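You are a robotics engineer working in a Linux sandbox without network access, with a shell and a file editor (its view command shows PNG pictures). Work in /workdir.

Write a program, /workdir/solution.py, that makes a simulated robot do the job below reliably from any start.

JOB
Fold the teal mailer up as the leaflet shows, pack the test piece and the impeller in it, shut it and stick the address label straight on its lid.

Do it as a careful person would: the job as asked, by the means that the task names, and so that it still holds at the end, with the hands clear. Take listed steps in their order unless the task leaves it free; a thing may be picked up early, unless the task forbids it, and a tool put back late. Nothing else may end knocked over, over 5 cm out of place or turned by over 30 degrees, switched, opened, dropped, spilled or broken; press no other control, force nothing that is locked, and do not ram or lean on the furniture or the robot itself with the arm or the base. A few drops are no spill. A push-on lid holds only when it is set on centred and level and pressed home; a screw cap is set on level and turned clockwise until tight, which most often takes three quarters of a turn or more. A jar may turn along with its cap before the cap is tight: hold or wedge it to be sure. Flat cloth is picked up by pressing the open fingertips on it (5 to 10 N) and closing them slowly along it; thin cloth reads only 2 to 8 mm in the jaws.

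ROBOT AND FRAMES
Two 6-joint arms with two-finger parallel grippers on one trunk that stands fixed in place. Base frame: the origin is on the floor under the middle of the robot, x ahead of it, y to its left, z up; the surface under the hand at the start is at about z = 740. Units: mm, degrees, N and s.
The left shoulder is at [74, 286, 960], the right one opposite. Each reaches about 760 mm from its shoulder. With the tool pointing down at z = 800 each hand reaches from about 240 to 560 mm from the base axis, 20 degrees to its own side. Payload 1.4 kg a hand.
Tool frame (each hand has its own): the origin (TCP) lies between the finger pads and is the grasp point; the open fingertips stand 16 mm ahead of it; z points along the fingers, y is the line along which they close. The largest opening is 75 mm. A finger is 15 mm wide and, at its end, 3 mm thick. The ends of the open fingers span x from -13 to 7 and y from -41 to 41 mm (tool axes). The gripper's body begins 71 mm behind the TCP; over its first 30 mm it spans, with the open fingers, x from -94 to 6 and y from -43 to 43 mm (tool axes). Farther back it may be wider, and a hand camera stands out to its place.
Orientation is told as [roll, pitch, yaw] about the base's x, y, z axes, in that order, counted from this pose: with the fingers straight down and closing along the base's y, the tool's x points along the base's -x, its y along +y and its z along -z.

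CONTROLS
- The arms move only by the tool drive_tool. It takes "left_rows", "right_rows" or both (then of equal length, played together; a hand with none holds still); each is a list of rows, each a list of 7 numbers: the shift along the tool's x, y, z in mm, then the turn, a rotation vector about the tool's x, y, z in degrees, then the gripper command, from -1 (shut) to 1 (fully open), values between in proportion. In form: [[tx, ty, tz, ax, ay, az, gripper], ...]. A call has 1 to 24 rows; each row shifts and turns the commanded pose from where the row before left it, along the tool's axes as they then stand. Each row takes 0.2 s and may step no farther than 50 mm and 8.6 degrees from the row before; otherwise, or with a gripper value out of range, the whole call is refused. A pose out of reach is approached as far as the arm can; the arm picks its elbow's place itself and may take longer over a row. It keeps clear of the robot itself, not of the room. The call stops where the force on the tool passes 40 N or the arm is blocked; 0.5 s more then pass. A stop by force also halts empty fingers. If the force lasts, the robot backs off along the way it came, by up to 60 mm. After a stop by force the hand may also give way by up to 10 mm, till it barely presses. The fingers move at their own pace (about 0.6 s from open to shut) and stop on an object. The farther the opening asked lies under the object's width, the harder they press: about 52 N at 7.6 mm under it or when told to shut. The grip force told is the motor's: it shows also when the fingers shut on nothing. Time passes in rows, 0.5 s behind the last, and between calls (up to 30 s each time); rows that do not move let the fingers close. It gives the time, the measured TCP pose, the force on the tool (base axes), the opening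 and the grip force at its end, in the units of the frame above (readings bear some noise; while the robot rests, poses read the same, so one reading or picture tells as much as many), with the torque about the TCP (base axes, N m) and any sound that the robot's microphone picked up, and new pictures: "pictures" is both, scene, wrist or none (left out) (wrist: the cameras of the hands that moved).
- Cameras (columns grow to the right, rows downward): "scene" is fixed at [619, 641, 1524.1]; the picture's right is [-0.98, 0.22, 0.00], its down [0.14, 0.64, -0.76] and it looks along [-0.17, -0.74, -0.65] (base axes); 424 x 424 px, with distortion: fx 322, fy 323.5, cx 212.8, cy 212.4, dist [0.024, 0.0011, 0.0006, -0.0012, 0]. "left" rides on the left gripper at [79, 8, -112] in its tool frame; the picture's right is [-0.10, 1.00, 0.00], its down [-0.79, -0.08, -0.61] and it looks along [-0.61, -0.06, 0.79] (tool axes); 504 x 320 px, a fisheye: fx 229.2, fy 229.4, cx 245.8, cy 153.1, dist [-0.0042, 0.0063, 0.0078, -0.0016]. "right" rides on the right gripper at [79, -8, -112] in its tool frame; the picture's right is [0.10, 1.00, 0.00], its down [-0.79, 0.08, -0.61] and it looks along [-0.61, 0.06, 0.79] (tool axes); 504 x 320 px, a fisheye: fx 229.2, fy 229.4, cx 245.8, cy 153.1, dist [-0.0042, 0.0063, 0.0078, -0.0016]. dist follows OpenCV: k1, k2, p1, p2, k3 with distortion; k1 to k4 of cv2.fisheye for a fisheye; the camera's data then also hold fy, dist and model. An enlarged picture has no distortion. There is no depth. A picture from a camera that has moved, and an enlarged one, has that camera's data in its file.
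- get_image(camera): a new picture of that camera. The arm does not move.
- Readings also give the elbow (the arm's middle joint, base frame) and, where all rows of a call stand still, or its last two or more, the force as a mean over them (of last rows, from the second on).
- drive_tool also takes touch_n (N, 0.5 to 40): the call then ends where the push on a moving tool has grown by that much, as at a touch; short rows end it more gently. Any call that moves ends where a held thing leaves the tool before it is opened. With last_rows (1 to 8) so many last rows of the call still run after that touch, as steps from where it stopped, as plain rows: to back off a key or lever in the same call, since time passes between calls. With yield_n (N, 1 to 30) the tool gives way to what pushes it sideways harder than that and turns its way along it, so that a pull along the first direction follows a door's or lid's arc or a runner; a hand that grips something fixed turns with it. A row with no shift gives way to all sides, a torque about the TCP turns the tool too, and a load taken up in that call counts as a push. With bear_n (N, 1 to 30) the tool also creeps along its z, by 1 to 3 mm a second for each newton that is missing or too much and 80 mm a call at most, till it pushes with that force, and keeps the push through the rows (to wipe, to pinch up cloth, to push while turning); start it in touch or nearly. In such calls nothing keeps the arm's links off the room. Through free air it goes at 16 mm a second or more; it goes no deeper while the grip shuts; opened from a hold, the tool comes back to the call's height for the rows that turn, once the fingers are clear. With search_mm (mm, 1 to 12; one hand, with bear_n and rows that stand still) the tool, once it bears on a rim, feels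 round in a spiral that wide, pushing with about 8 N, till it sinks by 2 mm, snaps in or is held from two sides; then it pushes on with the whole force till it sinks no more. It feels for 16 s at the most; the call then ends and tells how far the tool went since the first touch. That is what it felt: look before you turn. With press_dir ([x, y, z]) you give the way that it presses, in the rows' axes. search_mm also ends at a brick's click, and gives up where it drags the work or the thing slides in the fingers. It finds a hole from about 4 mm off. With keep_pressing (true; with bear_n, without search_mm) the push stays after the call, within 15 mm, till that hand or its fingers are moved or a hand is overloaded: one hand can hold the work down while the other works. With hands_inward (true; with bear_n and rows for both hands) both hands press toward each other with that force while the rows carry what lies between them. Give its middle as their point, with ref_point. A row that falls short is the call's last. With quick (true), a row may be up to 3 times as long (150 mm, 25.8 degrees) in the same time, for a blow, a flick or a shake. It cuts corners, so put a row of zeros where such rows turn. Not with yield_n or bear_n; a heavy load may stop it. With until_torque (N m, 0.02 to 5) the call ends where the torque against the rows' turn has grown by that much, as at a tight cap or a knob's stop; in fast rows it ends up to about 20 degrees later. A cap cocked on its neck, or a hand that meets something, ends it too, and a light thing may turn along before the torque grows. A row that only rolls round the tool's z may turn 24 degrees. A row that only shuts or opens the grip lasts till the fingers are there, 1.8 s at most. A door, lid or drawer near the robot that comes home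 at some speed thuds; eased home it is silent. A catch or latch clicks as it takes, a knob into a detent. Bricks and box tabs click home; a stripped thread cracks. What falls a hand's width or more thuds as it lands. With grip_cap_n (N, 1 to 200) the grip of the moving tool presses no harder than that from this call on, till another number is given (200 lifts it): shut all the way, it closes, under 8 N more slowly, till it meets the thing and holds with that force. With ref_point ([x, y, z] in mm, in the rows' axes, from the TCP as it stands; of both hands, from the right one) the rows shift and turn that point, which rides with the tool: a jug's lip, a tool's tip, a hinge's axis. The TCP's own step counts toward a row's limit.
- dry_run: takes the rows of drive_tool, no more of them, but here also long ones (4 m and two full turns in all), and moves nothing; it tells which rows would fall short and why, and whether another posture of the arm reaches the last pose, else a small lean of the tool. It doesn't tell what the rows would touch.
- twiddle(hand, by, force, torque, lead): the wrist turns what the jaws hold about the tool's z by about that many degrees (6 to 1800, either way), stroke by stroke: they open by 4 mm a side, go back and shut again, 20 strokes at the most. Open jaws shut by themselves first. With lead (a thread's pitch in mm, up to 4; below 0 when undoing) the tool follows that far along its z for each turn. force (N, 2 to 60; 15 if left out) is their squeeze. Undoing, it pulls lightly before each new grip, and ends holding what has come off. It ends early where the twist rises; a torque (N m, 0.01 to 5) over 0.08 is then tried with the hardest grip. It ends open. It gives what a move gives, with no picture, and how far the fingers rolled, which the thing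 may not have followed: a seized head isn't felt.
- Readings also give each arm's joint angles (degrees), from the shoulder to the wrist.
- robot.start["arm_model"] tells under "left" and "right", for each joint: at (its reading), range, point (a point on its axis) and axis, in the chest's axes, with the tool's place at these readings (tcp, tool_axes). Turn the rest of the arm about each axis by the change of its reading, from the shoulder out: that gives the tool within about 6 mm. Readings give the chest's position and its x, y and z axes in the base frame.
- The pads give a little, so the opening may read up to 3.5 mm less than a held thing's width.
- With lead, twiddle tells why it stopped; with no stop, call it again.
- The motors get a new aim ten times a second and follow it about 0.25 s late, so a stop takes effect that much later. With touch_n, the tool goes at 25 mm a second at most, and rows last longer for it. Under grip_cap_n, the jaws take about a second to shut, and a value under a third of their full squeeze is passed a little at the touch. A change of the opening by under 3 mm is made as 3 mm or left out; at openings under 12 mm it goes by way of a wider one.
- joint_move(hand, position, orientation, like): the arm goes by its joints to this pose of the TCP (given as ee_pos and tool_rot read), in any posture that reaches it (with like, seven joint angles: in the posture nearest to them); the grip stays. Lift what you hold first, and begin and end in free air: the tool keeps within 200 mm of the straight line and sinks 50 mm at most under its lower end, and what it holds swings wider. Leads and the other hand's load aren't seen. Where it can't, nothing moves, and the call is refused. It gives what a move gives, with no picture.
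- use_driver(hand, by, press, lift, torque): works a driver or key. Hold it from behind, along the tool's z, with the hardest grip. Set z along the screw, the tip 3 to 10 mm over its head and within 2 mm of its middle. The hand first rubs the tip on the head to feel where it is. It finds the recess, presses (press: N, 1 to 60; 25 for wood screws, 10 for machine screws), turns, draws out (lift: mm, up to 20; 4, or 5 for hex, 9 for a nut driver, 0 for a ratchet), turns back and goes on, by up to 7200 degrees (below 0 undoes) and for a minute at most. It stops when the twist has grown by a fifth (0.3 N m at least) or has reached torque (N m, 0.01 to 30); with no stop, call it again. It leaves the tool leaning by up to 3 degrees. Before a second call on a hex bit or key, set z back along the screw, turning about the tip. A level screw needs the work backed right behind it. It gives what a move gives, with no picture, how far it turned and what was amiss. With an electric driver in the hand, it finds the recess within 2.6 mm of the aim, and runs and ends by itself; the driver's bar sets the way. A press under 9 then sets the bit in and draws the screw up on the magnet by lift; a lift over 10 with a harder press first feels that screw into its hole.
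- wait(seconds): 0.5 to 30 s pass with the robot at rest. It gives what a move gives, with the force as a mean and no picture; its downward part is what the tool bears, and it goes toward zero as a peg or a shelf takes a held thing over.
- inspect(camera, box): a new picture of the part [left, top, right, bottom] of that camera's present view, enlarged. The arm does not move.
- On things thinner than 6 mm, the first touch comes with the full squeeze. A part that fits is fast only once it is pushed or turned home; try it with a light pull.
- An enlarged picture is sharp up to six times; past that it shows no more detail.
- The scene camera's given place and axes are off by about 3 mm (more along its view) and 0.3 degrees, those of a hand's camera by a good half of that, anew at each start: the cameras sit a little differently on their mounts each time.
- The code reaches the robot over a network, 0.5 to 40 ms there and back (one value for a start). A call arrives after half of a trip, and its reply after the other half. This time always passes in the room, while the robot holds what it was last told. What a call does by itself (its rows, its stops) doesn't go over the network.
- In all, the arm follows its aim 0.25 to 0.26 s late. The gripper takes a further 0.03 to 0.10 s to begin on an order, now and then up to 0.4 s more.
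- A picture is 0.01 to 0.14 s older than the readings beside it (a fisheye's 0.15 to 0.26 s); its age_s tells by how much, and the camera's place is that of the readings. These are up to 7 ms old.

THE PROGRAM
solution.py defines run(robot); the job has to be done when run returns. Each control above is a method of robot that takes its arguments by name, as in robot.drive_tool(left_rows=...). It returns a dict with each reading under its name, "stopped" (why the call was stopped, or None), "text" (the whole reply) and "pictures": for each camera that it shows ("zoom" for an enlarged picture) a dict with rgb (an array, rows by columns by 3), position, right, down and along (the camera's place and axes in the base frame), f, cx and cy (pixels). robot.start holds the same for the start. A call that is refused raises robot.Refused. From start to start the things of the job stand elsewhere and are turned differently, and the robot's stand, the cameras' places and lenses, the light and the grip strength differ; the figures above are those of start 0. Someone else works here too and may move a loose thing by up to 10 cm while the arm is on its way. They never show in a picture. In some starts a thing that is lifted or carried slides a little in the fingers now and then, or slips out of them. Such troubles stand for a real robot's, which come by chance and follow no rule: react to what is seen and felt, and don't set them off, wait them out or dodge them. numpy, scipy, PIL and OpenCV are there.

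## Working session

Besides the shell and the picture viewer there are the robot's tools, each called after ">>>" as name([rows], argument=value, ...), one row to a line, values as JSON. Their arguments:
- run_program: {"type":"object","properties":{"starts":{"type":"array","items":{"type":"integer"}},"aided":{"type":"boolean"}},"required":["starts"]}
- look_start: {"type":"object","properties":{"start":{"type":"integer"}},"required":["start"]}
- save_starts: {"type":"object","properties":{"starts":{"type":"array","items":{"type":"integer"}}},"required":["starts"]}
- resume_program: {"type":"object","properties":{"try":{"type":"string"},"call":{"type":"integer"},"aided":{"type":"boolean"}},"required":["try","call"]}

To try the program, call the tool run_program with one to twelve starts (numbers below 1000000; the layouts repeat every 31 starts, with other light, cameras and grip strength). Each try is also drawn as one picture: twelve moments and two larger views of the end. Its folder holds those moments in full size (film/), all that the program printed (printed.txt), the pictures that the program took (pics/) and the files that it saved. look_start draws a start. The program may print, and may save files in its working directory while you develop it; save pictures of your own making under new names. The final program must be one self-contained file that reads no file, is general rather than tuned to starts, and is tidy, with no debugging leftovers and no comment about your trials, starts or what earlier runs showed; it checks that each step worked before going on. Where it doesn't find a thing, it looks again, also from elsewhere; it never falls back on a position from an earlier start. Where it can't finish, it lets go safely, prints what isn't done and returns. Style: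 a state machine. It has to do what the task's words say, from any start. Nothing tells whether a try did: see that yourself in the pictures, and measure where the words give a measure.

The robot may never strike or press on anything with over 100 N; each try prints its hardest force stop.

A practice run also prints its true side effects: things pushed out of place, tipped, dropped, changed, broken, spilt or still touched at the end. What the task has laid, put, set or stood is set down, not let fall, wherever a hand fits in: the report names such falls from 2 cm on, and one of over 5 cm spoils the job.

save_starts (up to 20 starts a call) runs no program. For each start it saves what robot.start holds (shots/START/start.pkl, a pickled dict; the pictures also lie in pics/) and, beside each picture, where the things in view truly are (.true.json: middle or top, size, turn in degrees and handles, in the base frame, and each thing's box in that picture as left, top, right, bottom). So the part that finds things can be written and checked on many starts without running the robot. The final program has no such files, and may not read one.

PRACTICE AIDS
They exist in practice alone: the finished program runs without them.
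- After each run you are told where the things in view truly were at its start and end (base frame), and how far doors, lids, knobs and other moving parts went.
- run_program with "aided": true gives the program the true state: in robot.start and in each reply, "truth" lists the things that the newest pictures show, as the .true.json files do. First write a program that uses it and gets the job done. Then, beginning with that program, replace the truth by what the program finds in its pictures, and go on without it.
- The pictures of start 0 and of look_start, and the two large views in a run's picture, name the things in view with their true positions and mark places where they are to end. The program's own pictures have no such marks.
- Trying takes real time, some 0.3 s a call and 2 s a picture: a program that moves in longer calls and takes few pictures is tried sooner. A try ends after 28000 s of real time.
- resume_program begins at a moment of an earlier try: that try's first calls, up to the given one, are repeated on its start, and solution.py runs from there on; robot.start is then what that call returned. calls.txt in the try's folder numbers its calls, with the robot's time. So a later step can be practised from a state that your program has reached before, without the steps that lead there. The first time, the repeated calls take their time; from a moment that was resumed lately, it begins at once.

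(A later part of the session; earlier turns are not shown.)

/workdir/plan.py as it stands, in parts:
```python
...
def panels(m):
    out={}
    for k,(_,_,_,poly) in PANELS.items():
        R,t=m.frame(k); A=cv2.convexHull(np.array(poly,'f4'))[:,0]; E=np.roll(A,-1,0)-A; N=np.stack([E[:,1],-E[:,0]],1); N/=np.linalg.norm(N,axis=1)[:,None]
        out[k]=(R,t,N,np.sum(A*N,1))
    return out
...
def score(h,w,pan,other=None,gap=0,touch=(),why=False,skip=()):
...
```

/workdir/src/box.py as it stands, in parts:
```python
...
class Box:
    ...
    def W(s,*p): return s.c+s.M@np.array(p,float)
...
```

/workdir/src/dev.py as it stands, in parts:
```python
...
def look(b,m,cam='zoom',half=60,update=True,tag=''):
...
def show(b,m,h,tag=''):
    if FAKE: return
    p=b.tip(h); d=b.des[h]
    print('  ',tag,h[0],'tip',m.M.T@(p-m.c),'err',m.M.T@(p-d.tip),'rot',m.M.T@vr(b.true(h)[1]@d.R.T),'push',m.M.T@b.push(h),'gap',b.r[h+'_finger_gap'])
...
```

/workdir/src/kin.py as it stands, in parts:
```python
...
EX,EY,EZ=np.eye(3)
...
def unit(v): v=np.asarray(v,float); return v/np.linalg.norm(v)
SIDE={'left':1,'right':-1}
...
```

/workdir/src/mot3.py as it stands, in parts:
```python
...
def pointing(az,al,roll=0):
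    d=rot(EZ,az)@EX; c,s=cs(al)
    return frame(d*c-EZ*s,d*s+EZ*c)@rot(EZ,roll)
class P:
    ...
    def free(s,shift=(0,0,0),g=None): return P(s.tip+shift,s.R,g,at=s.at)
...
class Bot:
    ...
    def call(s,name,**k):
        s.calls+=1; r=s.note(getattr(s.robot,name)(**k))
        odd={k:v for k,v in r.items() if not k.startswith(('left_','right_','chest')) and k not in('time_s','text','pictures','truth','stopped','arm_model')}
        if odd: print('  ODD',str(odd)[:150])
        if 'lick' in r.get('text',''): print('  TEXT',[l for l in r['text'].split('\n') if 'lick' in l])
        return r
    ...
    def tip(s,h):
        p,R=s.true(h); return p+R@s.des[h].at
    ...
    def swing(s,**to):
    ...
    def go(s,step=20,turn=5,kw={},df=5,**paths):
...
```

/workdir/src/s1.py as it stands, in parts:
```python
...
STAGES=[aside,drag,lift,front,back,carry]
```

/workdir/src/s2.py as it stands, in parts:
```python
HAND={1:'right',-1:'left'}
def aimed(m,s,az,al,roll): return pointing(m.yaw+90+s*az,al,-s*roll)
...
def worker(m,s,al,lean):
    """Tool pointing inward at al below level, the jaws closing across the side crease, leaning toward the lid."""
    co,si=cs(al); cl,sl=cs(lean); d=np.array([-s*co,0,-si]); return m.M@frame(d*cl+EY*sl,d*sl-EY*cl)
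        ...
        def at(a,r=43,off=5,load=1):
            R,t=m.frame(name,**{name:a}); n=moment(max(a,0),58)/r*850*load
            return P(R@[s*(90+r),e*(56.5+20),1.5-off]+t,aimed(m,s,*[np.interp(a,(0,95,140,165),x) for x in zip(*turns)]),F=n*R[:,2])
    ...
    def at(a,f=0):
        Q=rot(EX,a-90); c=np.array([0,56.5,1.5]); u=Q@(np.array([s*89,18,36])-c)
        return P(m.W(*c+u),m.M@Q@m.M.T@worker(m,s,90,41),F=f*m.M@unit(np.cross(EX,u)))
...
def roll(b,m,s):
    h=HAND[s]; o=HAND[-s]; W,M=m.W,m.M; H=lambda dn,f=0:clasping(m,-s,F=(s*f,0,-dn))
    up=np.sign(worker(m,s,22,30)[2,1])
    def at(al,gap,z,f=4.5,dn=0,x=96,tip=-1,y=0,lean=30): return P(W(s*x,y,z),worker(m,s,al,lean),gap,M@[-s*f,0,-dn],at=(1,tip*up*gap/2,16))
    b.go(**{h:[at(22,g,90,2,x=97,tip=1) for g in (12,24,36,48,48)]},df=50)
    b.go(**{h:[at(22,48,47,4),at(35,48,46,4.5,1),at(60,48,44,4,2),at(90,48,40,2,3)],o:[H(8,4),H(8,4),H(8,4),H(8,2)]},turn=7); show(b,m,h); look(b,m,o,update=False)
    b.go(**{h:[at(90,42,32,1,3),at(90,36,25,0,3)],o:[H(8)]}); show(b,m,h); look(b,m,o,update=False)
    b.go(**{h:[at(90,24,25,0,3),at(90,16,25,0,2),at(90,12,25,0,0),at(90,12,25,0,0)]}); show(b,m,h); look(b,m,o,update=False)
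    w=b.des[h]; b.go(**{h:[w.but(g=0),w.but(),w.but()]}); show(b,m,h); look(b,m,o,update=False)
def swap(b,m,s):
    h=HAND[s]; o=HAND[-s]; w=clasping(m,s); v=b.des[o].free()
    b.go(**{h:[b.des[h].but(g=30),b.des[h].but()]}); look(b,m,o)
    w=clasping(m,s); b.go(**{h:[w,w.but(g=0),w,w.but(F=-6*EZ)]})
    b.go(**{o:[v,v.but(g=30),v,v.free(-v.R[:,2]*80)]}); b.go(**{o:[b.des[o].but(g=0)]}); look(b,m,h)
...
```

>>> resume_program(try="runs/047_start22", call=101, aided=true)

```text
start 22: the program ran to its end; ended at 240 s after 31 calls; force stops 0; side effects: sp box right side is still touched; sp box right inner is still touched; sp box left side is still touched; sp box left inner is still touched; picture: runs/048_start22/film.png
truly, at the start (base frame, mm): teal mailer middle [433.0, -12.0, 741.0], turned -180.0 degrees; test piece middle [264.0, 212.0, 749.0], turned 80.0 degrees; teal mailer inside top [433.0, -16.0, 743.0], turned -180.0 degrees; impeller middle [492.0, 318.0, 749.0], turned -51.0 degrees; address label middle [363.0, -390.0, 815.0], turned -90.0 degrees; teal mailer right lid wing middle [328.0, -187.0, 741.0], turned to 0.0 degrees (shut 90.0, open 0.0); teal mailer lid middle [433.0, -187.0, 741.0], turned to -0.0 degrees (shut 90.0, open 0.0); teal mailer right back ear middle [318.0, -99.0, 741.0], turned to 0.0 degrees (shut 90.0, open 0.0); teal mailer back wall middle [433.0, -100.0, 741.0], turned to -0.0 degrees (shut 90.0, open 0.0); teal mailer tuck flap middle [433.0, -269.0, 741.0], turned to -0.0 degrees (shut 90.0, open 0.0); teal mailer right outer wall middle [308.0, -12.0, 741.0], turned to -0.0 degrees (shut 90.0, open 0.0); teal mailer left lid wing middle [538.0, -187.0, 741.0], turned to 0.0 degrees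 (shut 90.0, open 0.0); teal mailer right front ear middle [318.0, 74.0, 741.0], turned to -0.0 degrees (shut 90.0, open 0.0); label feeder middle [401.0, -390.0, 777.0], turned -90.0 degrees; teal mailer right wall top middle [273.0, -12.0, 741.0], turned to 0.0 degrees (shut 90.0, open 0.0); teal mailer right inner wall middle [239.0, -12.0, 741.0], turned to 0.0 degrees (shut 90.0, open 0.0)
truly, at the end (base frame, mm): teal mailer middle [429.0, 53.0, 742.0], turned -88.0 degrees; test piece middle [425.0, 478.0, 749.0], turned -169.0 degrees; impeller middle [518.0, 448.0, 749.0], turned 10.0 degrees; address label middle [363.0, -390.0, 815.0], turned -90.0 degrees; teal mailer right outer wall middle [431.0, -40.0, 773.0], turned to 89.7 degrees (shut 90.0, open 0.0); teal mailer right inner wall middle [431.0, -34.0, 775.0], turned to 103.9 degrees (shut 90.0, open 0.0); teal mailer left inner wall middle [426.0, 140.0, 776.0], turned to 110.2 degrees (shut 90.0, open 0.0); teal mailer left outer wall middle [426.0, 146.0, 773.0], turned to 89.9 degrees (shut 90.0, open 0.0); teal mailer left front ear middle [391.0, 142.0, 775.0], turned to 89.5 degrees (shut 90.0, open 0.0); teal mailer right front ear middle [396.0, -38.0, 775.0], turned to 89.5 degrees (shut 90.0, open 0.0); teal mailer left wall top middle [426.0, 143.0, 806.0], turned to 69.9 degrees (shut 90.0, open 0.0); teal mailer right wall top middle [431.0, -37.0, 805.0], turned to 76.5 degrees (shut 90.0, open 0.0); teal mailer left back ear middle [461.0, 144.0, 774.0], turned to 89.5 degrees (shut 90.0, open 0.0); teal mailer front wall middle [368.0, 51.0, 773.0], turned to 82.8 degrees (shut 90.0, open 0.0); teal mailer back wall middle [488.0, 55.0, 773.0], turned to 84.5 degrees (shut 90.0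, open 0.0); teal mailer left lid wing middle [494.0, 160.0, 859.0], turned to 0.1 degrees (shut 90.0, open 0.0)
truly, parts that move: teal mailer right lid wing turns from 90 (shut) to 0 (open) degrees: 0 at the start, -1.4 to 0.3 on the way, -1.4 at the end; teal mailer lid turns from 90 (shut) to 0 (open) degrees: -0 at the start, -0.4 to -0 on the way, -0.3 at the end; teal mailer right back ear turns from 90 (shut) to 0 (open) degrees: 0 at the start, -7.6 to 172 on the way, 89.5 at the end; teal mailer back wall turns from 90 (shut) to 0 (open) degrees: -0 at the start, -0 to 92.4 on the way, 84.5 at the end; teal mailer tuck flap turns from 90 (shut) to 0 (open) degrees: -0 at the start, -0 to -0 on the way, -0 at the end; teal mailer right outer wall turns from 90 (shut) to 0 (open) degrees: -0 at the start, -0 to 90.4 on the way, 89.7 at the end; teal mailer left lid wing turns from 90 (shut) to 0 (open) degrees: 0 at the start, 0 to 0.1 on the way, 0.1 at the end; teal mailer right front ear turns from 90 (shut) to 0 (open) degrees: -0 at the start, -0 to 159.3 on the way, 89.5 at the end
=1
  ODD {"left joints allow a turn about the tool's z of": [130.0, -110.0]}
  ODD {"left joints allow a turn about the tool's z of": [170.0, -70.0], "right joints allow a turn about the tool's z of": [80.0, -160.0]}
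    l tip [-96.7  -2.3  89.8] err [ 2.7 -2.3  0.5] rot [ 0.1 -0.4 -0.8] push [ 0.9 -0.1 -0.2] gap 0.0
    r tip [93.1 -1.6 15.6] err [3.1 1.4 1.6] rot [-0.1 -0.6 -0.7] push [-2.7  0.5 -9.1] gap 8.4
  ODD {'taken': ''}
  t=230 box [429.0, 55.0, 742.0] -88.0 tilt 0 front=83 fear+=90 bear+=90 outer+=90 top+=77 inner+=103 fear-=91 bear-=89 outer-=84 top-=5 inner-=4
== mark raise2 call 122
  ODD {"left joints allow a turn about the tool's z of": [160.0, -70.0]}
  ODD {"left joints allow a turn about the tool's z of": [10.0, -90.0], "right joints allow a turn about the tool's z of": [80.0, -20.0]}
    l tip [-91.3   3.9  47.8] err [4.7 3.9 7.8] rot [ 0.8 -1.3  0.2] push [ 1.8  1.1 -5. ] gap 48.2
  ODD {'taken': ''}
  t=235 box [429.0, 54.0, 741.0] -89.0 tilt 0 front=83 fear+=90 bear+=90 outer+=90 top+=76 inner+=104 fear-=103 bear-=110 outer-=92 top-=58 inner-=61
  ODD {"left joints allow a turn about the tool's z of": [30.0, -90.0], "right joints allow a turn about the tool's z of": [80.0, -160.0]}
    l tip [-93.6  -1.4  22.9] err [ 2.4 -1.4 -2.1] rot [-0.5 -0.4 -0.2] push [-0.4 -0.  -2.3] gap 36.0
  ODD {'taken': ''}
  t=236 box [429.0, 53.0, 741.0] -89.0 tilt 0 front=83 back=84 fear+=90 bear+=90 outer+=90 top+=76 inner+=104 fear-=92 bear-=92 outer-=90 top-=82 inner-=68
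  ODD {"left joints allow a turn about the tool's z of": [30.0, -90.0], 'stopped in row 4 (left hand)': 'the held thing left the tool; the commanded pose is
  ( ['stopped in row 4 (left hand): the held thing left the tool; the commanded pose is now the measured one'] )
  ODD {"left joints allow a turn about the tool's z of": [40.0, -90.0]}
    l tip [-94.8  -1.6  22.7] err [ 1.2 -1.6 -2.3] rot [-0.4 -0.4 -0. ] push [-0.5 -0.5  1.7] gap 10.8
  ODD {'taken': ''}
  t=238 box [429.0, 53.0, 742.0] -89.0 tilt 0 front=83 back=84 fear+=90 bear+=90 outer+=90 top+=77 inner+=104 fear-=90 bear-=90 outer-=90 top-=70 inner-=109
  ODD {"left joints allow a turn about the tool's z of": [40.0, -90.0]}
    l tip [-96.   -2.5  22.3] err [ 0.  -2.5 -2.7] rot [-0.5 -0.2 -0.6] push [-0.3 -0.7  2. ] gap 8.4
  ODD {'taken': ''}
  t=240 box [429.0, 53.0, 742.0] -88.0 tilt 0 front=83 back=84 fear+=90 bear+=90 outer+=90 top+=76 inner+=104 fear-=90 bear-=90 outer-=90 top-=70 inner-=110
== mark roll2 call 132
```

```bash
cd /workdir && sed -i "s/if not k.startswith(('left_','right_','chest')) and k not in('time_s',/if not k.startswith(('left','right','chest','stopped')) and k not in('taken','time_s',/" src/mot3.py && cat > src/s3.py <<'E'
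def release(b,m):
    b.go(**{h:[b.des[h].free(g=30),b.des[h].free(),b.des[h].free(-b.des[h].R[:,2]*85)] for h in SIDE}); look(b,m,'left'); look(b,m,'right')
def seat(b,m,s):
    h=HAND[s]; R=aimed(m,s,90,80,180); Q=lambda z,f=0,g=None:P(m.W(s*90,-2,z),R,g,(0,0,-f))
    b.swing(**{h:Q(95,g=56)}); b.go(**{h:[Q(70),Q(66,3)]})
    for f in (8,14,20,26):
        b.go(**{h:[Q(65.5,f)]}); show(b,m,h,f); look(b,m,HAND[-s],update=False)
    b.go(**{h:[Q(66),Q(110)]}); look(b,m,HAND[-s])
def seat1(b,m): seat(b,m,-1)
def seat2(b,m): seat(b,m,1)
STAGES+=[release,seat1,seat2]
E
./dv s1,s2,s3 048:roll2
```

```text
resume runs/048_start22 call 132
  ~ left inner-:body-9 | release b.go(**{h:[b.des[h].free(g=30),b.des[h].free(),b.des[h].free
  ~ right lid:edge+3 fear+:fing+7 top+:fing+9 inner+:fing+4 wing+:edge+6 | release b.go(**{h:[b.des[h].free(g=30),b.des[h].free(),b.des[h].free
== mark release call 133
  ~ left flap:edge+9 inner-:fing-4 | seat b.swing(**{h:Q(95,g=56)}); b.go(**{h:[Q(70),Q(66,3)]})
  ~ left flap:fore-18 inner-:fing-2 | seat b.swing(**{h:Q(95,g=56)}); b.go(**{h:[Q(70),Q(66,3)]})
  ~ left flap:fore-16 outer-:fing+7 top-:fing+4 inner-:fing+4 wing-:fore+7 | seat b.go(**{h:[Q(65.5,f)]}); show(b,m,h,f); look(b,m,HAND[-s],up
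  ~ left lid:fore-1 flap:fore-15 outer-:fing+7 top-:fing+7 inner-:body-7 wing-:fore+2 | seat b.go(**{h:[Q(65.5,f)]}); show(b,m,h,f); look(b,m,HAND[-s],up
  ~ left lid:fore-8 flap:fore-12 inner-:body-15 wing-:fore+1 | seat b.go(**{h:[Q(65.5,f)]}); show(b,m,h,f); look(b,m,HAND[-s],up
  ~ left lid:fore-7 flap:fore-9 inner-:body-20 wing-:fore+1 | seat b.go(**{h:[Q(65.5,f)]}); show(b,m,h,f); look(b,m,HAND[-s],up
  ~ left lid:fore-8 flap:fore-17 outer-:fing+8 top-:fing+5 inner-:body-16 wing-:fore+1 | seat b.go(**{h:[Q(66),Q(110)]}); look(b,m,HAND[-s])
== mark seat1 call 140
  ! arm 2 body 83 joint 37 {'right': array([430.1, -35. , 835. ])}
  ~ right lid:edge+5 flap:edge+4 | seat b.swing(**{h:Q(95,g=56)}); b.go(**{h:[Q(70),Q(66,3)]})
  ! arm 6 body 212 joint 40 {'right': array([430.1, -35. , 806. ])}
  ~ right flap:fore-13 | seat b.swing(**{h:Q(95,g=56)}); b.go(**{h:[Q(70),Q(66,3)]})
  ! arm -0 body 204 joint 42 {'right': array([430.1, -35. , 805.5])}
  ~ right lid:fore+9 flap:fore-12 | seat b.go(**{h:[Q(65.5,f)]}); show(b,m,h,f); look(b,m,HAND[-s],up
  ! arm -0 body 194 joint 41 {'right': array([430.1, -35. , 805.5])}
  ~ right lid:fore-6 flap:fore-10 | seat b.go(**{h:[Q(65.5,f)]}); show(b,m,h,f); look(b,m,HAND[-s],up
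  ! arm 5 body 185 joint 40 {'right': array([430.1, -35. , 805.5])}
  ~ right lid:fore-7 flap:fore-8 inner+:edge+7 wing+:fore+8 | seat b.go(**{h:[Q(65.5,f)]}); show(b,m,h,f); look(b,m,HAND[-s],up
  ~ right floor:edge+5 lid:fore-5 flap:fore-5 fear+:edge-1 outer+:edge+2 top+:body+3 inner+:edge-4 wing+:fore+8 table:edge+8 | seat b.go(**{h:[Q(65.5,f)]}); show(b,m,h,f)
  ! arm -5 body 182 joint 34 {'right': array([430.1, -35. , 850. ])}
  ~ right lid:fore-7 flap:fore-12 fear+:edge+7 inner+:edge+4 wing+:fore+8 | seat b.go(**{h:[Q(66),Q(110)]}); look(b,m,HAND[-s])
== mark seat2 call 147
robot time 22
```

```bash
cd /workdir && cat > /tmp/p3.py <<'E'
exec(open('plan.py').read())
for s in (-1,1):
  m=Box((425,55),-90); m.a.update({k:90 for k in m.a if k[:3] not in('lid','fla','win')}); m.a['back']=88; h=HAND[s]
  way=[]
  for y in (-28,0,28):
    p=m.W(s*90,y,66); way.append((y,(lambda p:lambda R:P(p,R))(p),m,None,0,('top'+SIGN[s],)))
  G=list(itertools.product(range(-20,91,20),range(65,91,5),range(60,301,30))); Rs=[aimed(m,s,*x) for x in G]; S=[]
  for lab,mk,mm,other,gap,touch in way:
    pan=panels(mm); sc=np.array([score(h,mk(R),pan,other,gap,touch) for R in Rs]); S.append(sc)
    for al in (65,70,75,80,85): 
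      I=[i for i in np.argsort(-sc) if G[i][1]==al][:4]; print(s,lab,' | '.join(f'{G[i]} {sc[i]:.0f}' for i in I))
E
python3 /tmp/p3.py
```

```text
-1 -28 (60, 65, 60) 42 | (60, 65, 210) 41 | (40, 65, 60) 40 | (80, 65, 210) 39
-1 -28 (60, 70, 60) 44 | (40, 70, 60) 43 | (40, 70, 210) 41 | (20, 70, 90) 41
-1 -28 (40, 75, 60) 45 | (20, 75, 90) 44 | (20, 75, 240) 43 | (40, 75, 240) 40
-1 -28 (40, 80, 60) 44 | (20, 80, 90) 37 | (60, 80, 240) 37 | (40, 80, 240) 35
-1 -28 (40, 85, 270) 33 | (20, 85, 270) 32 | (60, 85, 240) 31 | (0, 85, 300) 31
-1 0 (60, 65, 240) 42 | (40, 65, 60) 40 | (40, 65, 240) 39 | (20, 65, 90) 37
-1 0 (0, 70, 270) 39 | (20, 70, 90) 37 | (40, 70, 60) 37 | (40, 70, 240) 35
-1 0 (20, 75, 270) 35 | (20, 75, 90) 33 | (40, 75, 270) 33 | (40, 75, 60) 31
-1 0 (20, 80, 90) 27 | (0, 80, 300) 27 | (40, 80, 270) 26 | (40, 80, 60) 24
-1 0 (20, 85, 90) 20 | (40, 85, 60) 18 | (0, 85, 90) 17 | (20, 85, 300) 15
-1 28 (20, 65, 270) 36 | (40, 65, 270) 28 | (0, 65, 270) 27 | (0, 65, 300) 26
-1 28 (0, 70, 300) 30 | (40, 70, 270) 24 | (20, 70, 270) 23 | (0, 70, 90) 18
-1 28 (0, 75, 300) 15 | (40, 75, 270) 12 | (20, 75, 300) 12 | (0, 75, 90) 9
-1 28 (20, 80, 300) 8 | (0, 80, 90) 1 | (40, 80, 270) 0 | (20, 80, 90) 0
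-1 28 (-20, 85, 120) -0 | (40, 85, 60) -1 | (20, 85, 90) -1 | (0, 85, 90) -1
1 -28 (80, 65, 210) 45 | (60, 65, 60) 42 | (60, 65, 210) 41 | (40, 65, 240) 38
1 -28 (60, 70, 60) 44 | (60, 70, 210) 43 | (40, 70, 210) 41 | (0, 70, 240) 41
1 -28 (20, 75, 240) 43 | (-20, 75, 270) 41 | (40, 75, 240) 40 | (60, 75, 210) 39
1 -28 (40, 80, 240) 40 | (60, 80, 240) 37 | (0, 80, 270) 36 | (80, 80, 240) 36
1 -28 (60, 85, 240) 36 | (80, 85, 240) 35 | (20, 85, 270) 35 | (-20, 85, 300) 34
1 0 (60, 65, 240) 42 | (40, 65, 240) 39 | (0, 65, 270) 37 | (20, 65, 240) 36
1 0 (0, 70, 270) 41 | (20, 70, 240) 40 | (40, 70, 240) 40 | (60, 70, 240) 39
1 0 (20, 75, 270) 36 | (-20, 75, 300) 34 | (40, 75, 270) 33 | (0, 75, 270) 32
1 0 (40, 80, 270) 36 | (0, 80, 300) 32 | (20, 80, 300) 30 | (20, 80, 270) 29
1 0 (20, 85, 300) 31 | (40, 85, 270) 23 | (0, 85, 300) 20 | (80, 85, 240) 19
1 28 (20, 65, 270) 29 | (40, 65, 270) 29 | (0, 65, 270) 27 | (0, 65, 300) 26
1 28 (0, 70, 300) 27 | (40, 70, 270) 25 | (20, 70, 300) 21 | (20, 70, 270) 21
1 28 (20, 75, 300) 26 | (40, 75, 270) 18 | (0, 75, 300) 18 | (40, 75, 60) 14
1 28 (20, 80, 300) 17 | (40, 80, 270) 9 | (60, 80, 270) 8 | (0, 80, 300) 8
1 28 (20, 85, 300) 2 | (-20, 85, 120) 2 | (20, 85, 90) 2 | (40, 85, 60) 1
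```

```bash
cd /workdir && cat > src/s3.py <<'E'
PARK={h:P((300,60+270*SIDE[h],930),pointing(-25*SIDE[h],70,180)) for h in SIDE}
def release(b,m):
    b.go(**{h:[b.des[h].free(g=30),b.des[h].free(),b.des[h].free(-b.des[h].R[:,2]*85)] for h in SIDE}); look(b,m,'left'); look(b,m,'right')
def seat(b,m,s):
    h=HAND[s]; o=HAND[-s]; R=aimed(m,s,20,75,270); Q=lambda z,f=0,g=None:P(m.W(s*90,0,z),R,g,f*unit(R[:,2]-.5*EZ))
    b.swing(**{h:Q(105,g=0),o:P(m.W(-s*110,-30,120),aimed(m,-s,70,40,180))}); b.go(**{h:[Q(70),Q(67,3)]})
    for f in (8,14,20,26):
        b.go(**{h:[Q(66,f)]}); show(b,m,h,f); look(b,m,o,update=False)
    b.go(**{h:[Q(66),Q(110)]}); look(b,m,o)
def seat1(b,m): seat(b,m,-1)
def seat2(b,m): seat(b,m,1)
STAGES+=[release,seat1,seat2]
E
./dv s1,s2,s3 048:roll2 | grep -v "top.:fing\|inner.:fing"
```

```text
resume runs/048_start22 call 132
  ~ left inner-:body-9 | release b.go(**{h:[b.des[h].free(g=30),b.des[h].free(),b.des[h].free
== mark release call 133
== mark seat1 call 140
  ~ right front:rail+2 fear+:body+6 outer+:body+4 inner+:body+2 | seat b.go(**{h:[Q(66,f)]}); show(b,m,h,f); look(b,m,o,update=Fals
== mark seat2 call 147
robot time 21
```

>>> resume_program(try="runs/048_start22", call=132, aided=true)

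```text
start 22: the program ran to its end; ended at 249 s after 8 calls; force stops 1, the hardest at 40 N; side effects: sp box right dust is still touched; sp box left side is still touched; sp box left inner is still touched; picture: runs/049_start22/film.png
truly, at the start (base frame, mm): teal mailer middle [433.0, -12.0, 741.0], turned -180.0 degrees; test piece middle [264.0, 212.0, 749.0], turned 80.0 degrees; teal mailer inside top [433.0, -16.0, 743.0], turned -180.0 degrees; impeller middle [492.0, 318.0, 749.0], turned -51.0 degrees; address label middle [363.0, -390.0, 815.0], turned -90.0 degrees; teal mailer right lid wing middle [328.0, -187.0, 741.0], turned to 0.0 degrees (shut 90.0, open 0.0); teal mailer lid middle [433.0, -187.0, 741.0], turned to -0.0 degrees (shut 90.0, open 0.0); teal mailer right back ear middle [318.0, -99.0, 741.0], turned to 0.0 degrees (shut 90.0, open 0.0); teal mailer back wall middle [433.0, -100.0, 741.0], turned to -0.0 degrees (shut 90.0, open 0.0); teal mailer tuck flap middle [433.0, -269.0, 741.0], turned to -0.0 degrees (shut 90.0, open 0.0); teal mailer right outer wall middle [308.0, -12.0, 741.0], turned to -0.0 degrees (shut 90.0, open 0.0); teal mailer left lid wing middle [538.0, -187.0, 741.0], turned to 0.0 degrees (shut 90.0, open 0.0); teal mailer right front ear middle [318.0, 74.0, 741.0], turned to -0.0 degrees (shut 90.0, open 0.0); label feeder middle [401.0, -390.0, 777.0], turned -90.0 degrees; teal mailer right wall top middle [273.0, -12.0, 741.0], turned to 0.0 degrees (shut 90.0, open 0.0); teal mailer right inner wall middle [239.0, -12.0, 741.0], turned to 0.0 degrees (shut 90.0, open 0.0)
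truly, at the end (base frame, mm): teal mailer middle [326.0, 181.0, 809.0], turned 164.0 degrees; test piece middle [425.0, 478.0, 749.0], turned -169.0 degrees; teal mailer inside top [325.0, 177.0, 807.0], turned 164.0 degrees; impeller middle [518.0, 448.0, 749.0], turned 10.0 degrees; address label middle [363.0, -390.0, 815.0], turned -90.0 degrees; teal mailer left front ear middle [394.0, 159.0, 882.0], turned to 90.0 degrees (shut 90.0, open 0.0); teal mailer left outer wall middle [399.0, 135.0, 856.0], turned to 90.4 degrees (shut 90.0, open 0.0); teal mailer left wall top middle [383.0, 114.0, 875.0], turned to 70.0 degrees (shut 90.0, open 0.0); teal mailer left lid wing middle [380.0, 19.0, 852.0], turned to 0.1 degrees (shut 90.0, open 0.0); teal mailer front wall middle [311.0, 202.0, 872.0], turned to 82.5 degrees (shut 90.0, open 0.0); teal mailer tuck flap middle [253.0, -23.0, 852.0], turned to 0.0 degrees (shut 90.0, open 0.0); teal mailer back wall middle [315.0, 118.0, 784.0], turned to 82.7 degrees (shut 90.0, open 0.0); teal mailer lid middle [283.0, 48.0, 821.0], turned to -10.2 degrees (shut 90.0, open 0.0); teal mailer right outer wall middle [227.0, 184.0, 801.0], turned to 89.7 degrees (shut 90.0, open 0.0); teal mailer right lid wing middle [187.0, 74.0, 788.0], turned to -6.3 degrees (shut 90.0, open 0.0); label feeder middle [401.0, -390.0, 777.0], turned -90.0 degrees
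truly, parts that move: teal mailer right lid wing turns from 90 (shut) to 0 (open) degrees: 0 at the start, -6.3 to 0 on the way, -6.3 at the end; teal mailer lid turns from 90 (shut) to 0 (open) degrees: -0 at the start, -10.2 to -0 on the way, -10.2 at the end; teal mailer right back ear turns from 90 (shut) to 0 (open) degrees: 0 at the start, 0 to 96.9 on the way, 89.5 at the end; teal mailer back wall turns from 90 (shut) to 0 (open) degrees: -0 at the start, -0 to 85.5 on the way, 82.7 at the end; teal mailer tuck flap turns from 90 (shut) to 0 (open) degrees: -0 at the start, -0 to -0 on the way, 0 at the end; teal mailer right outer wall turns from 90 (shut) to 0 (open) degrees: -0 at the start, -0 to 90.4 on the way, 89.7 at the end; teal mailer left lid wing turns from 90 (shut) to 0 (open) degrees: 0 at the start, 0 to 0.1 on the way, 0.1 at the end; teal mailer right front ear turns from 90 (shut) to 0 (open) degrees: -0 at the start, -0 to 91.5 on the way, 89.8 at the end
  t=242 box [373.0, 74.0, 788.0] -90.0 tilt 30 front=83 fear+=90 outer+=90 top+=76 inner+=103 wing+=-1 fear-=89 bear-=89 outer-=88 top-=59 inner-=90
  t=242 box [373.0, 74.0, 788.0] -90.0 tilt 30 front=83 back=84 fear+=90 outer+=90 top+=76 inner+=103 wing+=-1 fear-=89 bear-=89 outer-=88 top-=59 inner-=90
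== mark release call 135
   8 l tip [-63.9  25.8 113. ] err [26.1 25.8 47. ] rot [ 5.2 -6.1 -0. ] push [  2.   12.8 -28. ] gap 11.6
  t=248 box [327.0, 180.0, 807.0] 164.0 tilt 51 front=83 back=83 lid=-10 fear+=90 inner+=103 fear-=90 bear-=90 outer-=90 top-=74 inner-=106
  ODD {'stops so far': '1, the hardest at 40 N'}
ast):
  File "solution.py", line 273, in run
    for f in todo: f(b,m); mark(b,m,f.__name__)
                   ~^^^^^
  File "solution.py", line 440, in seat1
    def seat1(b,m): seat(b,m,-1)
                    ~~~~^^^^^^^^
  File "solution.py", line 438, in seat
    b.go(**{h:[Q(66,f)]}); show(b,m,h,f); look(b,m,o,update=False)
    ~~~~^^^^^^^^^^^^^^^^^
  File "solution.py", line 156, in go
    return s.play(seq,kw)
           ~~~~~~^^^^^^^^
  File "solution.py", line 179, in play
    raise RuntimeError(str(bad))
RuntimeError: ['stopped in row 2 (left hand): the force on the tool passed its limit at 40 N (the readings are from after the stop); the commanded pose is now the measured one']
```

```bash
cd /workdir && python3 - <<'E'
s=open('src/s2.py').read()
old=s[s.index("    b.go(**{h:[at(90,42,32,1,3)"):s.index("def swap(")]
new='''    b.go(**{h:[at(90,42,38,1,3),at(90,36,35,0,3),at(90,26,33,0,3),at(90,18,31,0,2),at(90,18,31,0,2)],o:[H(8)]}); show(b,m,h); look(b,m,o,update=False)
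    Q=lambda z,f=0,g=None:P(W(s*90,0,z),worker(m,s,90,30),g,(0,0,-f))
    b.go(**{h:[Q(30,2,0)]+[Q(30,2)]*4},kw=dict(grip_cap_n=7)); show(b,m,h); look(b,m,o,update=False)
    for z,f in ((27,6),(24,10),(20,14),(16,17)):
        b.go(**{h:[Q(z,f)]},step=4); show(b,m,h,f); look(b,m,o,update=False)
    z=(b.tip(h)-m.c)[2]; b.go(**{h:[Q(z,3),Q(z,0,30),Q(z),Q(z)]},kw=dict(grip_cap_n=200)); look(b,m,o,update=False)
'''
s=s.replace(old,new)
open('src/s2.py','w').write(s)
E
./dv s1,s2 048:raise2 | grep -v "~"
```

```text
resume runs/048_start22 call 122
== mark roll2 call 131
robot time 12
```

>>> resume_program(try="runs/048_start22", call=122, aided=true)

```text
start 22: the program ran to its end; ended at 244 s after 17 calls; force stops 0; side effects: sp box right side is still touched; sp box right inner is still touched; sp box left inner is still touched; picture: runs/050_start22/film.png
truly, at the start (base frame, mm): teal mailer middle [433.0, -12.0, 741.0], turned -180.0 degrees; test piece middle [264.0, 212.0, 749.0], turned 80.0 degrees; teal mailer inside top [433.0, -16.0, 743.0], turned -180.0 degrees; impeller middle [492.0, 318.0, 749.0], turned -51.0 degrees; address label middle [363.0, -390.0, 815.0], turned -90.0 degrees; teal mailer right lid wing middle [328.0, -187.0, 741.0], turned to 0.0 degrees (shut 90.0, open 0.0); teal mailer lid middle [433.0, -187.0, 741.0], turned to -0.0 degrees (shut 90.0, open 0.0); teal mailer right back ear middle [318.0, -99.0, 741.0], turned to 0.0 degrees (shut 90.0, open 0.0); teal mailer back wall middle [433.0, -100.0, 741.0], turned to -0.0 degrees (shut 90.0, open 0.0); teal mailer tuck flap middle [433.0, -269.0, 741.0], turned to -0.0 degrees (shut 90.0, open 0.0); teal mailer right outer wall middle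 [308.0, -12.0, 741.0], turned to -0.0 degrees (shut 90.0, open 0.0); teal mailer left lid wing middle [538.0, -187.0, 741.0], turned to 0.0 degrees (shut 90.0, open 0.0); teal mailer right front ear middle [318.0, 74.0, 741.0], turned to -0.0 degrees (shut 90.0, open 0.0); label feeder middle [401.0, -390.0, 777.0], turned -90.0 degrees; teal mailer right wall top middle [273.0, -12.0, 741.0], turned to 0.0 degrees (shut 90.0, open 0.0); teal mailer right inner wall middle [239.0, -12.0, 741.0], turned to 0.0 degrees (shut 90.0, open 0.0)
truly, at the end (base frame, mm): teal mailer middle [429.0, 52.0, 742.0], turned -89.0 degrees; test piece middle [425.0, 478.0, 749.0], turned -169.0 degrees; impeller middle [518.0, 448.0, 749.0], turned 10.0 degrees; teal mailer right outer wall middle [431.0, -41.0, 773.0], turned to 89.7 degrees (shut 90.0, open 0.0); teal mailer right inner wall middle [431.0, -35.0, 775.0], turned to 103.7 degrees (shut 90.0, open 0.0); teal mailer left outer wall middle [427.0, 146.0, 773.0], turned to 89.1 degrees (shut 90.0, open 0.0); teal mailer left inner wall middle [427.0, 133.0, 777.0], turned to 101.3 degrees (shut 90.0, open 0.0); teal mailer left front ear middle [392.0, 142.0, 775.0], turned to 89.3 degrees (shut 90.0, open 0.0); teal mailer right front ear middle [396.0, -39.0, 775.0], turned to 89.5 degrees (shut 90.0, open 0.0); teal mailer right wall top middle [431.0, -38.0, 805.0], turned to 76.6 degrees (shut 90.0, open 0.0); teal mailer right back ear middle [466.0, -37.0, 774.0], turned to 89.5 degrees (shut 90.0, open 0.0); teal mailer left wall top middle [427.0, 143.0, 806.0], turned to 66.4 degrees (shut 90.0, open 0.0); teal mailer left back ear middle [461.0, 143.0, 774.0], turned to 89.4 degrees (shut 90.0, open 0.0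); teal mailer front wall middle [369.0, 51.0, 772.0], turned to 82.8 degrees (shut 90.0, open 0.0); teal mailer back wall middle [489.0, 54.0, 773.0], turned to 84.5 degrees (shut 90.0, open 0.0); teal mailer right lid wing middle [500.0, -51.0, 859.0], turned to -1.4 degrees (shut 90.0, open 0.0)
truly, parts that move: teal mailer right lid wing turns from 90 (shut) to 0 (open) degrees: 0 at the start, -1.4 to 0 on the way, -1.4 at the end; teal mailer lid turns from 90 (shut) to 0 (open) degrees: -0 at the start, -0.3 to -0 on the way, -0.3 at the end; teal mailer right back ear turns from 90 (shut) to 0 (open) degrees: 0 at the start, 0 to 96.9 on the way, 89.5 at the end; teal mailer back wall turns from 90 (shut) to 0 (open) degrees: -0 at the start, -0 to 85.5 on the way, 84.5 at the end; teal mailer tuck flap turns from 90 (shut) to 0 (open) degrees: -0 at the start, -0 to -0 on the way, -0 at the end; teal mailer right outer wall turns from 90 (shut) to 0 (open) degrees: -0 at the start, -0 to 90.4 on the way, 89.7 at the end; teal mailer left lid wing turns from 90 (shut) to 0 (open) degrees: 0 at the start, 0 to 0.1 on the way, 0.1 at the end; teal mailer right front ear turns from 90 (shut) to 0 (open) degrees: -0 at the start, -0 to 91.5 on the way, 89.5 at the end
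    l tip [-91.4   4.9  48.6] err [4.6 4.9 8.6] rot [ 1.1 -1.3  0.4] push [ 1.8  1.1 -5.2] gap 48.0
  t=235 box [430.0, 54.0, 741.0] -89.0 tilt 0 front=83 back=85 fear+=90 bear+=90 outer+=90 top+=76 inner+=104 fear-=103 bear-=110 outer-=92 top-=58 inner-=59
    l tip [-92.8   0.4  32.5] err [3.2 0.4 1.5] rot [ 0.1 -0.1 -0.2] push [-0.1  1.4 -4.6] gap 17.2
  t=236 box [430.0, 52.0, 741.0] -89.0 tilt 0 front=83 back=85 fear+=90 bear+=90 outer+=90 top+=76 inner+=104 fear-=91 bear-=91 outer-=90 top-=80 inner-=88
    l tip [-85.5   0.1  31.6] err [4.5 0.1 1.6] rot [ 0.2 -0.7 -0.4] push [-0.5  0.5 -3. ] gap 15.0
  t=238 box [430.0, 52.0, 741.0] -89.0 tilt 0 front=83 back=85 fear+=90 bear+=90 outer+=90 top+=76 inner+=104 fear-=90 bear-=90 outer-=89 top-=75 inner-=96
   6 l tip [-84.2   0.5  30.2] err [5.8 0.5 3.2] rot [ 0.2 -1.  -0.4] push [-0.4  1.1 -8.1] gap 15.4
  t=239 box [430.0, 52.0, 741.0] -89.0 tilt 0 front=83 back=85 fear+=90 bear+=90 outer+=90 top+=76 inner+=104 fear-=89 bear-=89 outer-=89 top-=76 inner-=96
   10 l tip [-83.6   0.7  26.5] err [6.4 0.7 2.5] rot [ 0.2 -1.3 -0.8] push [ -0.6   0.5 -10.8] gap 15.6
  t=240 box [430.0, 52.0, 741.0] -89.0 tilt 0 front=83 back=85 fear+=90 bear+=90 outer+=90 top+=76 inner+=104 fear-=89 bear-=89 outer-=89 top-=76 inner-=96
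   14 l tip [-82.4  -0.2  20.9] err [ 7.6 -0.2  0.9] rot [-0.  -1.3 -0.9] push [ -0.8   0.3 -14.5] gap 16.2
  t=241 box [430.0, 52.0, 741.0] -89.0 tilt 0 front=83 back=85 fear+=90 bear+=90 outer+=90 top+=76 inner+=104 fear-=89 bear-=89 outer-=89 top-=74 inner-=98
   17 l tip [-83.7  -7.4   4.8] err [  6.3  -7.4 -11.2] rot [-1.9 -1.4 -0.6] push [ -2.2  -2.4 -10.4] gap 14.4
  t=242 box [430.0, 52.0, 741.0] -89.0 tilt 0 front=83 back=85 fear+=90 bear+=90 outer+=90 top+=76 inner+=104 wing+=-1 fear-=89 bear-=90 outer-=90 top-=70 inner-=105
  t=244 box [429.0, 52.0, 742.0] -89.0 tilt 0 front=83 back=84 fear+=90 bear+=90 outer+=90 top+=77 inner+=104 wing+=-1 fear-=89 bear-=89 outer-=89 top-=66 inner-=101
== mark roll2 call 139
```

```bash
cd /workdir && python3 - <<'E'
s=open('src/s2.py').read()
old=s[s.index("    b.go(**{h:[at(90,42,38,1,3)"):s.index("def swap(")]
new='''    b.go(**{h:[at(90,42,38,1,3),at(90,36,35,0,3),at(90,26,33,0,3,y=-5,lean=26),at(90,18,31,0,2,y=-10,lean=22),at(90,11,31,0,1,y=-10,lean=22),at(90,11,31,0,1,y=-10,lean=22)],o:[H(8)]}); show(b,m,h); look(b,m,o,update=False)
    R=worker(m,s,90,22); Q=lambda d,f=0,g=None:P(W(s*90,-10,31)+d*R[:,2],R,g,f*R[:,2])
    b.go(**{h:[Q(0,2,0)]+[Q(0,2)]*4},kw=dict(grip_cap_n=12)); show(b,m,h); look(b,m,o,update=False)
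    for d,f in ((2,10),(5,16),(9,21),(13,25)):
        b.go(**{h:[Q(d,f)]},step=4); show(b,m,h,f); look(b,m,o,update=False)
    d=(b.tip(h)-Q(0).tip)@R[:,2]; b.go(**{h:[Q(d,3),Q(d,0,30),Q(d),Q(d)]},kw=dict(grip_cap_n=200)); look(b,m,o,update=False)
'''
s=s.replace(old,new)
open('src/s2.py','w').write(s)
E
./dv s1,s2 048:raise2 | grep  "lid\|flap\|wing\|resume"
```

```text
resume runs/048_start22 call 122
  ~ left lid:edge+8 fear-:fing+4 outer-:fing-3 top-:fing-4 inner-:body-6 wing-:edge+8 | roll b.go(**{h:[Q(0,2,0)]+[Q(0,2)]*4},kw=dict(grip_cap_n=12)); sh
  ~ left lid:edge+5 fear-:fing-4 bear-:edge+2 outer-:fing+2 top-:fing+3 inner-:body-26 wing-:edge+5 | roll b.go(**{h:[Q(d,f)]},step=4); show(b,m,h,f); look(b,m,o,updat
  ~ left lid:edge+1 flap:fore+9 fear-:fing-4 bear-:edge-4 outer-:fing-3 top-:fing+6 inner-:body-28 wing-:edge+1 | roll b.go(**{h:[Q(d,f)]},step=4); show(b,m,h,f); look(b,
  ~ left lid:edge-2 flap:fore+6 fear-:fing-2 bear-:edge-4 outer-:fing-4 top-:rail+2 inner-:body-28 wing-:edge-2 | roll b.go(**{h:[Q(d,f)]},step=4); show(b,m,h,f); look(b,
  ~ left back:edge+4 lid:edge-1 flap:fore+4 fear-:rail+0 bear-:edge-3 outer-:fing-4 top-:rail-3 inner-:body-27 wing-:edge-4 | roll b.go(**{h:[Q(d,f)]},step=4); show(b,m,h
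  ~ left back:edge+7 lid:edge-4 flap:fore+4 fear-:fing-4 bear-:edge-4 outer-:fing-4 top-:fing+0 inner-:body-28 wing-:edge-4 | roll d=(b.tip(h)-Q(0).tip)@R[:,2]; b.go(**{h
```

```bash
cd /workdir && sed -i 's/y=-5,lean=26/y=-10,lean=26/; s/y=-10,lean=22/y=-20,lean=22/g; s/W(s\*90,-10,31)/W(s*90,-20,31)/' src/s2.py && ./dv s1,s2 048:raise2 | grep  "lid\|flap\|wing\|resume"
```

```text
resume runs/048_start22 call 122
  ~ left lid:edge+7 fear-:fing-3 bear-:edge-4 outer-:fing-4 top-:rail+3 inner-:body-28 wing-:edge+7 | roll b.go(**{h:[Q(d,f)]},step=4); show(b,m,h,f); look(b,m,o,updat
  ~ left lid:edge+6 fear-:fing+0 bear-:edge-3 outer-:fing-4 top-:rail-2 inner-:body-27 wing-:edge+5 | roll b.go(**{h:[Q(d,f)]},step=4); show(b,m,h,f); look(b,m,o,updat
  ~ left lid:edge+6 fear-:fing-4 bear-:edge-4 outer-:fing-4 top-:fing+0 inner-:body-28 wing-:edge+6 | roll d=(b.tip(h)-Q(0).tip)@R[:,2]; b.go(**{h:[Q(d,3),Q(d,0,30),Q(
```

>>> resume_program(try="runs/048_start22", call=122, aided=true)

```text
start 22: the program ran to its end; ended at 245 s after 17 calls; force stops 0; side effects: sp box right side is still touched; sp box right inner is still touched; picture: runs/051_start22/film.png
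truly, at the start (base frame, mm): teal mailer middle [433.0, -12.0, 741.0], turned -180.0 degrees; test piece middle [264.0, 212.0, 749.0], turned 80.0 degrees; teal mailer inside top [433.0, -16.0, 743.0], turned -180.0 degrees; impeller middle [492.0, 318.0, 749.0], turned -51.0 degrees; address label middle [363.0, -390.0, 815.0], turned -90.0 degrees; teal mailer right lid wing middle [328.0, -187.0, 741.0], turned to 0.0 degrees (shut 90.0, open 0.0); teal mailer lid middle [433.0, -187.0, 741.0], turned to -0.0 degrees (shut 90.0, open 0.0); teal mailer right back ear middle [318.0, -99.0, 741.0], turned to 0.0 degrees (shut 90.0, open 0.0); teal mailer back wall middle [433.0, -100.0, 741.0], turned to -0.0 degrees (shut 90.0, open 0.0); teal mailer tuck flap middle [433.0, -269.0, 741.0], turned to -0.0 degrees (shut 90.0, open 0.0); teal mailer right outer wall middle [308.0, -12.0, 741.0], turned to -0.0 degrees (shut 90.0, open 0.0); teal mailer left lid wing middle [538.0, -187.0, 741.0], turned to 0.0 degrees (shut 90.0, open 0.0); teal mailer right front ear middle [318.0, 74.0, 741.0], turned to -0.0 degrees (shut 90.0, open 0.0); label feeder middle [401.0, -390.0, 777.0], turned -90.0 degrees; teal mailer right wall top middle [273.0, -12.0, 741.0], turned to 0.0 degrees (shut 90.0, open 0.0); teal mailer right inner wall middle [239.0, -12.0, 741.0], turned to 0.0 degrees (shut 90.0, open 0.0)
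truly, at the end (base frame, mm): teal mailer middle [428.0, 52.0, 741.0], turned -88.0 degrees; test piece middle [425.0, 478.0, 749.0], turned -169.0 degrees; impeller middle [518.0, 448.0, 749.0], turned 10.0 degrees; address label middle [363.0, -390.0, 815.0], turned -90.0 degrees; teal mailer right outer wall middle [431.0, -42.0, 773.0], turned to 89.8 degrees (shut 90.0, open 0.0); teal mailer right inner wall middle [431.0, -35.0, 775.0], turned to 103.7 degrees (shut 90.0, open 0.0); teal mailer left outer wall middle [425.0, 145.0, 773.0], turned to 89.6 degrees (shut 90.0, open 0.0); teal mailer left inner wall middle [425.0, 138.0, 775.0], turned to 101.7 degrees (shut 90.0, open 0.0); teal mailer left front ear middle [390.0, 141.0, 775.0], turned to 89.5 degrees (shut 90.0, open 0.0); teal mailer right front ear middle [396.0, -40.0, 775.0], turned to 89.5 degrees (shut 90.0, open 0.0); teal mailer right wall top middle [431.0, -38.0, 805.0], turned to 76.7 degrees (shut 90.0, open 0.0); teal mailer right back ear middle [465.0, -37.0, 774.0], turned to 89.5 degrees (shut 90.0, open 0.0); teal mailer left wall top middle [425.0, 142.0, 805.0], turned to 77.5 degrees (shut 90.0, open 0.0); teal mailer left back ear middle [459.0, 143.0, 774.0], turned to 89.5 degrees (shut 90.0, open 0.0); teal mailer front wall middle [368.0, 50.0, 772.0], turned to 82.9 degrees (shut 90.0, open 0.0); teal mailer back wall middle [487.0, 54.0, 773.0], turned to 84.5 degrees (shut 90.0, open 0.0)
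truly, parts that move: teal mailer right lid wing turns from 90 (shut) to 0 (open) degrees: 0 at the start, 0 to 0 on the way, 0 at the end; teal mailer lid turns from 90 (shut) to 0 (open) degrees: -0 at the start, -0 to -0 on the way, -0 at the end; teal mailer right back ear turns from 90 (shut) to 0 (open) degrees: 0 at the start, 0 to 89.9 on the way, 89.5 at the end; teal mailer back wall turns from 90 (shut) to 0 (open) degrees: -0 at the start, -0 to 84.5 on the way, 84.5 at the end; teal mailer tuck flap turns from 90 (shut) to 0 (open) degrees: -0 at the start, -0 to -0 on the way, -0 at the end; teal mailer right outer wall turns from 90 (shut) to 0 (open) degrees: -0 at the start, -0 to 90.4 on the way, 89.8 at the end; teal mailer left lid wing turns from 90 (shut) to 0 (open) degrees: 0 at the start, 0 to 0.1 on the way, 0.1 at the end; teal mailer right front ear turns from 90 (shut) to 0 (open) degrees: -0 at the start, -0 to 89.9 on the way, 89.5 at the end
    l tip [-90.9   3.9  47.9] err [5.1 3.9 7.9] rot [ 1.  -1.   0.1] push [ 1.8  1.5 -6.2] gap 48.0
  t=235 box [429.0, 53.0, 741.0] -89.0 tilt 0 front=83 fear+=90 bear+=90 outer+=90 top+=76 inner+=104 fear-=103 bear-=110 outer-=92 top-=58 inner-=61
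    l tip [-90.8  -6.5  34.2] err [ 5.2 13.5  3.2] rot [ 2.7 -1.2  0. ] push [-0.5 -2.1  0.6] gap 11.2
  t=237 box [428.0, 52.0, 742.0] -88.0 tilt 0 front=83 fear+=90 bear+=90 outer+=90 top+=77 inner+=104 fear-=90 bear-=90 outer-=90 top-=70 inner-=107
    l tip [-86.5  -6.5  34.1] err [ 3.5 13.5  3.1] rot [ 2.8 -1.  -0.1] push [-0.4 -1.6  0.1] gap 9.0
  t=239 box [428.0, 52.0, 741.0] -88.0 tilt 0 front=83 fear+=90 bear+=90 outer+=90 top+=77 inner+=104 fear-=90 bear-=90 outer-=90 top-=69 inner-=111
   10 l tip [-87.   -6.   33.6] err [ 3.  13.2  4.5] rot [ 2.8 -0.8  0. ] push [ 0.   2.2 -8.4] gap 9.0
  t=240 box [428.0, 52.0, 741.0] -88.0 tilt 0 front=83 fear+=90 bear+=90 outer+=90 top+=77 inner+=104 fear-=90 bear-=90 outer-=90 top-=69 inner-=111
   16 l tip [-86.9  -5.7  33.2] err [ 3.1 12.5  6.8] rot [ 2.5 -0.5 -0.2] push [  0.5   6.  -16.7] gap 9.0
  t=241 box [427.0, 52.0, 741.0] -88.0 tilt 0 front=83 fear+=90 bear+=90 outer+=90 top+=77 inner+=104 fear-=90 bear-=90 outer-=90 top-=71 inner-=109
   21 l tip [-86.8  -4.2  28.9] err [ 3.2 12.5  6.3] rot [ 2.6 -0.2 -0.4] push [  0.5   8.  -21.4] gap 9.0
  t=242 box [428.0, 52.0, 741.0] -88.0 tilt 0 front=83 fear+=90 bear+=90 outer+=90 top+=77 inner+=104 fear-=90 bear-=90 outer-=90 top-=77 inner-=104
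   25 l tip [-87.1   1.7  13.5] err [ 2.9 16.8 -5.5] rot [ 3.2 -0.  -0.3] push [ -0.6   5.8 -16.8] gap 9.4
  t=243 box [428.0, 52.0, 741.0] -88.0 tilt 0 front=83 back=84 fear+=90 bear+=90 outer+=90 top+=77 inner+=104 fear-=90 bear-=90 outer-=90 top-=79 inner-=102
  t=245 box [428.0, 52.0, 741.0] -88.0 tilt 0 front=83 back=84 fear+=90 bear+=90 outer+=90 top+=77 inner+=104 fear-=90 bear-=90 outer-=90 top-=78 inner-=102
== mark roll2 call 139
```

```bash
cd /workdir && ./dv s1,s2,s3 051:roll2 | grep -v "~"
```

```text
resume runs/051_start22 call 139
== mark release call 140
== mark seat1 call 147
== mark seat2 call 154
robot time 21
```

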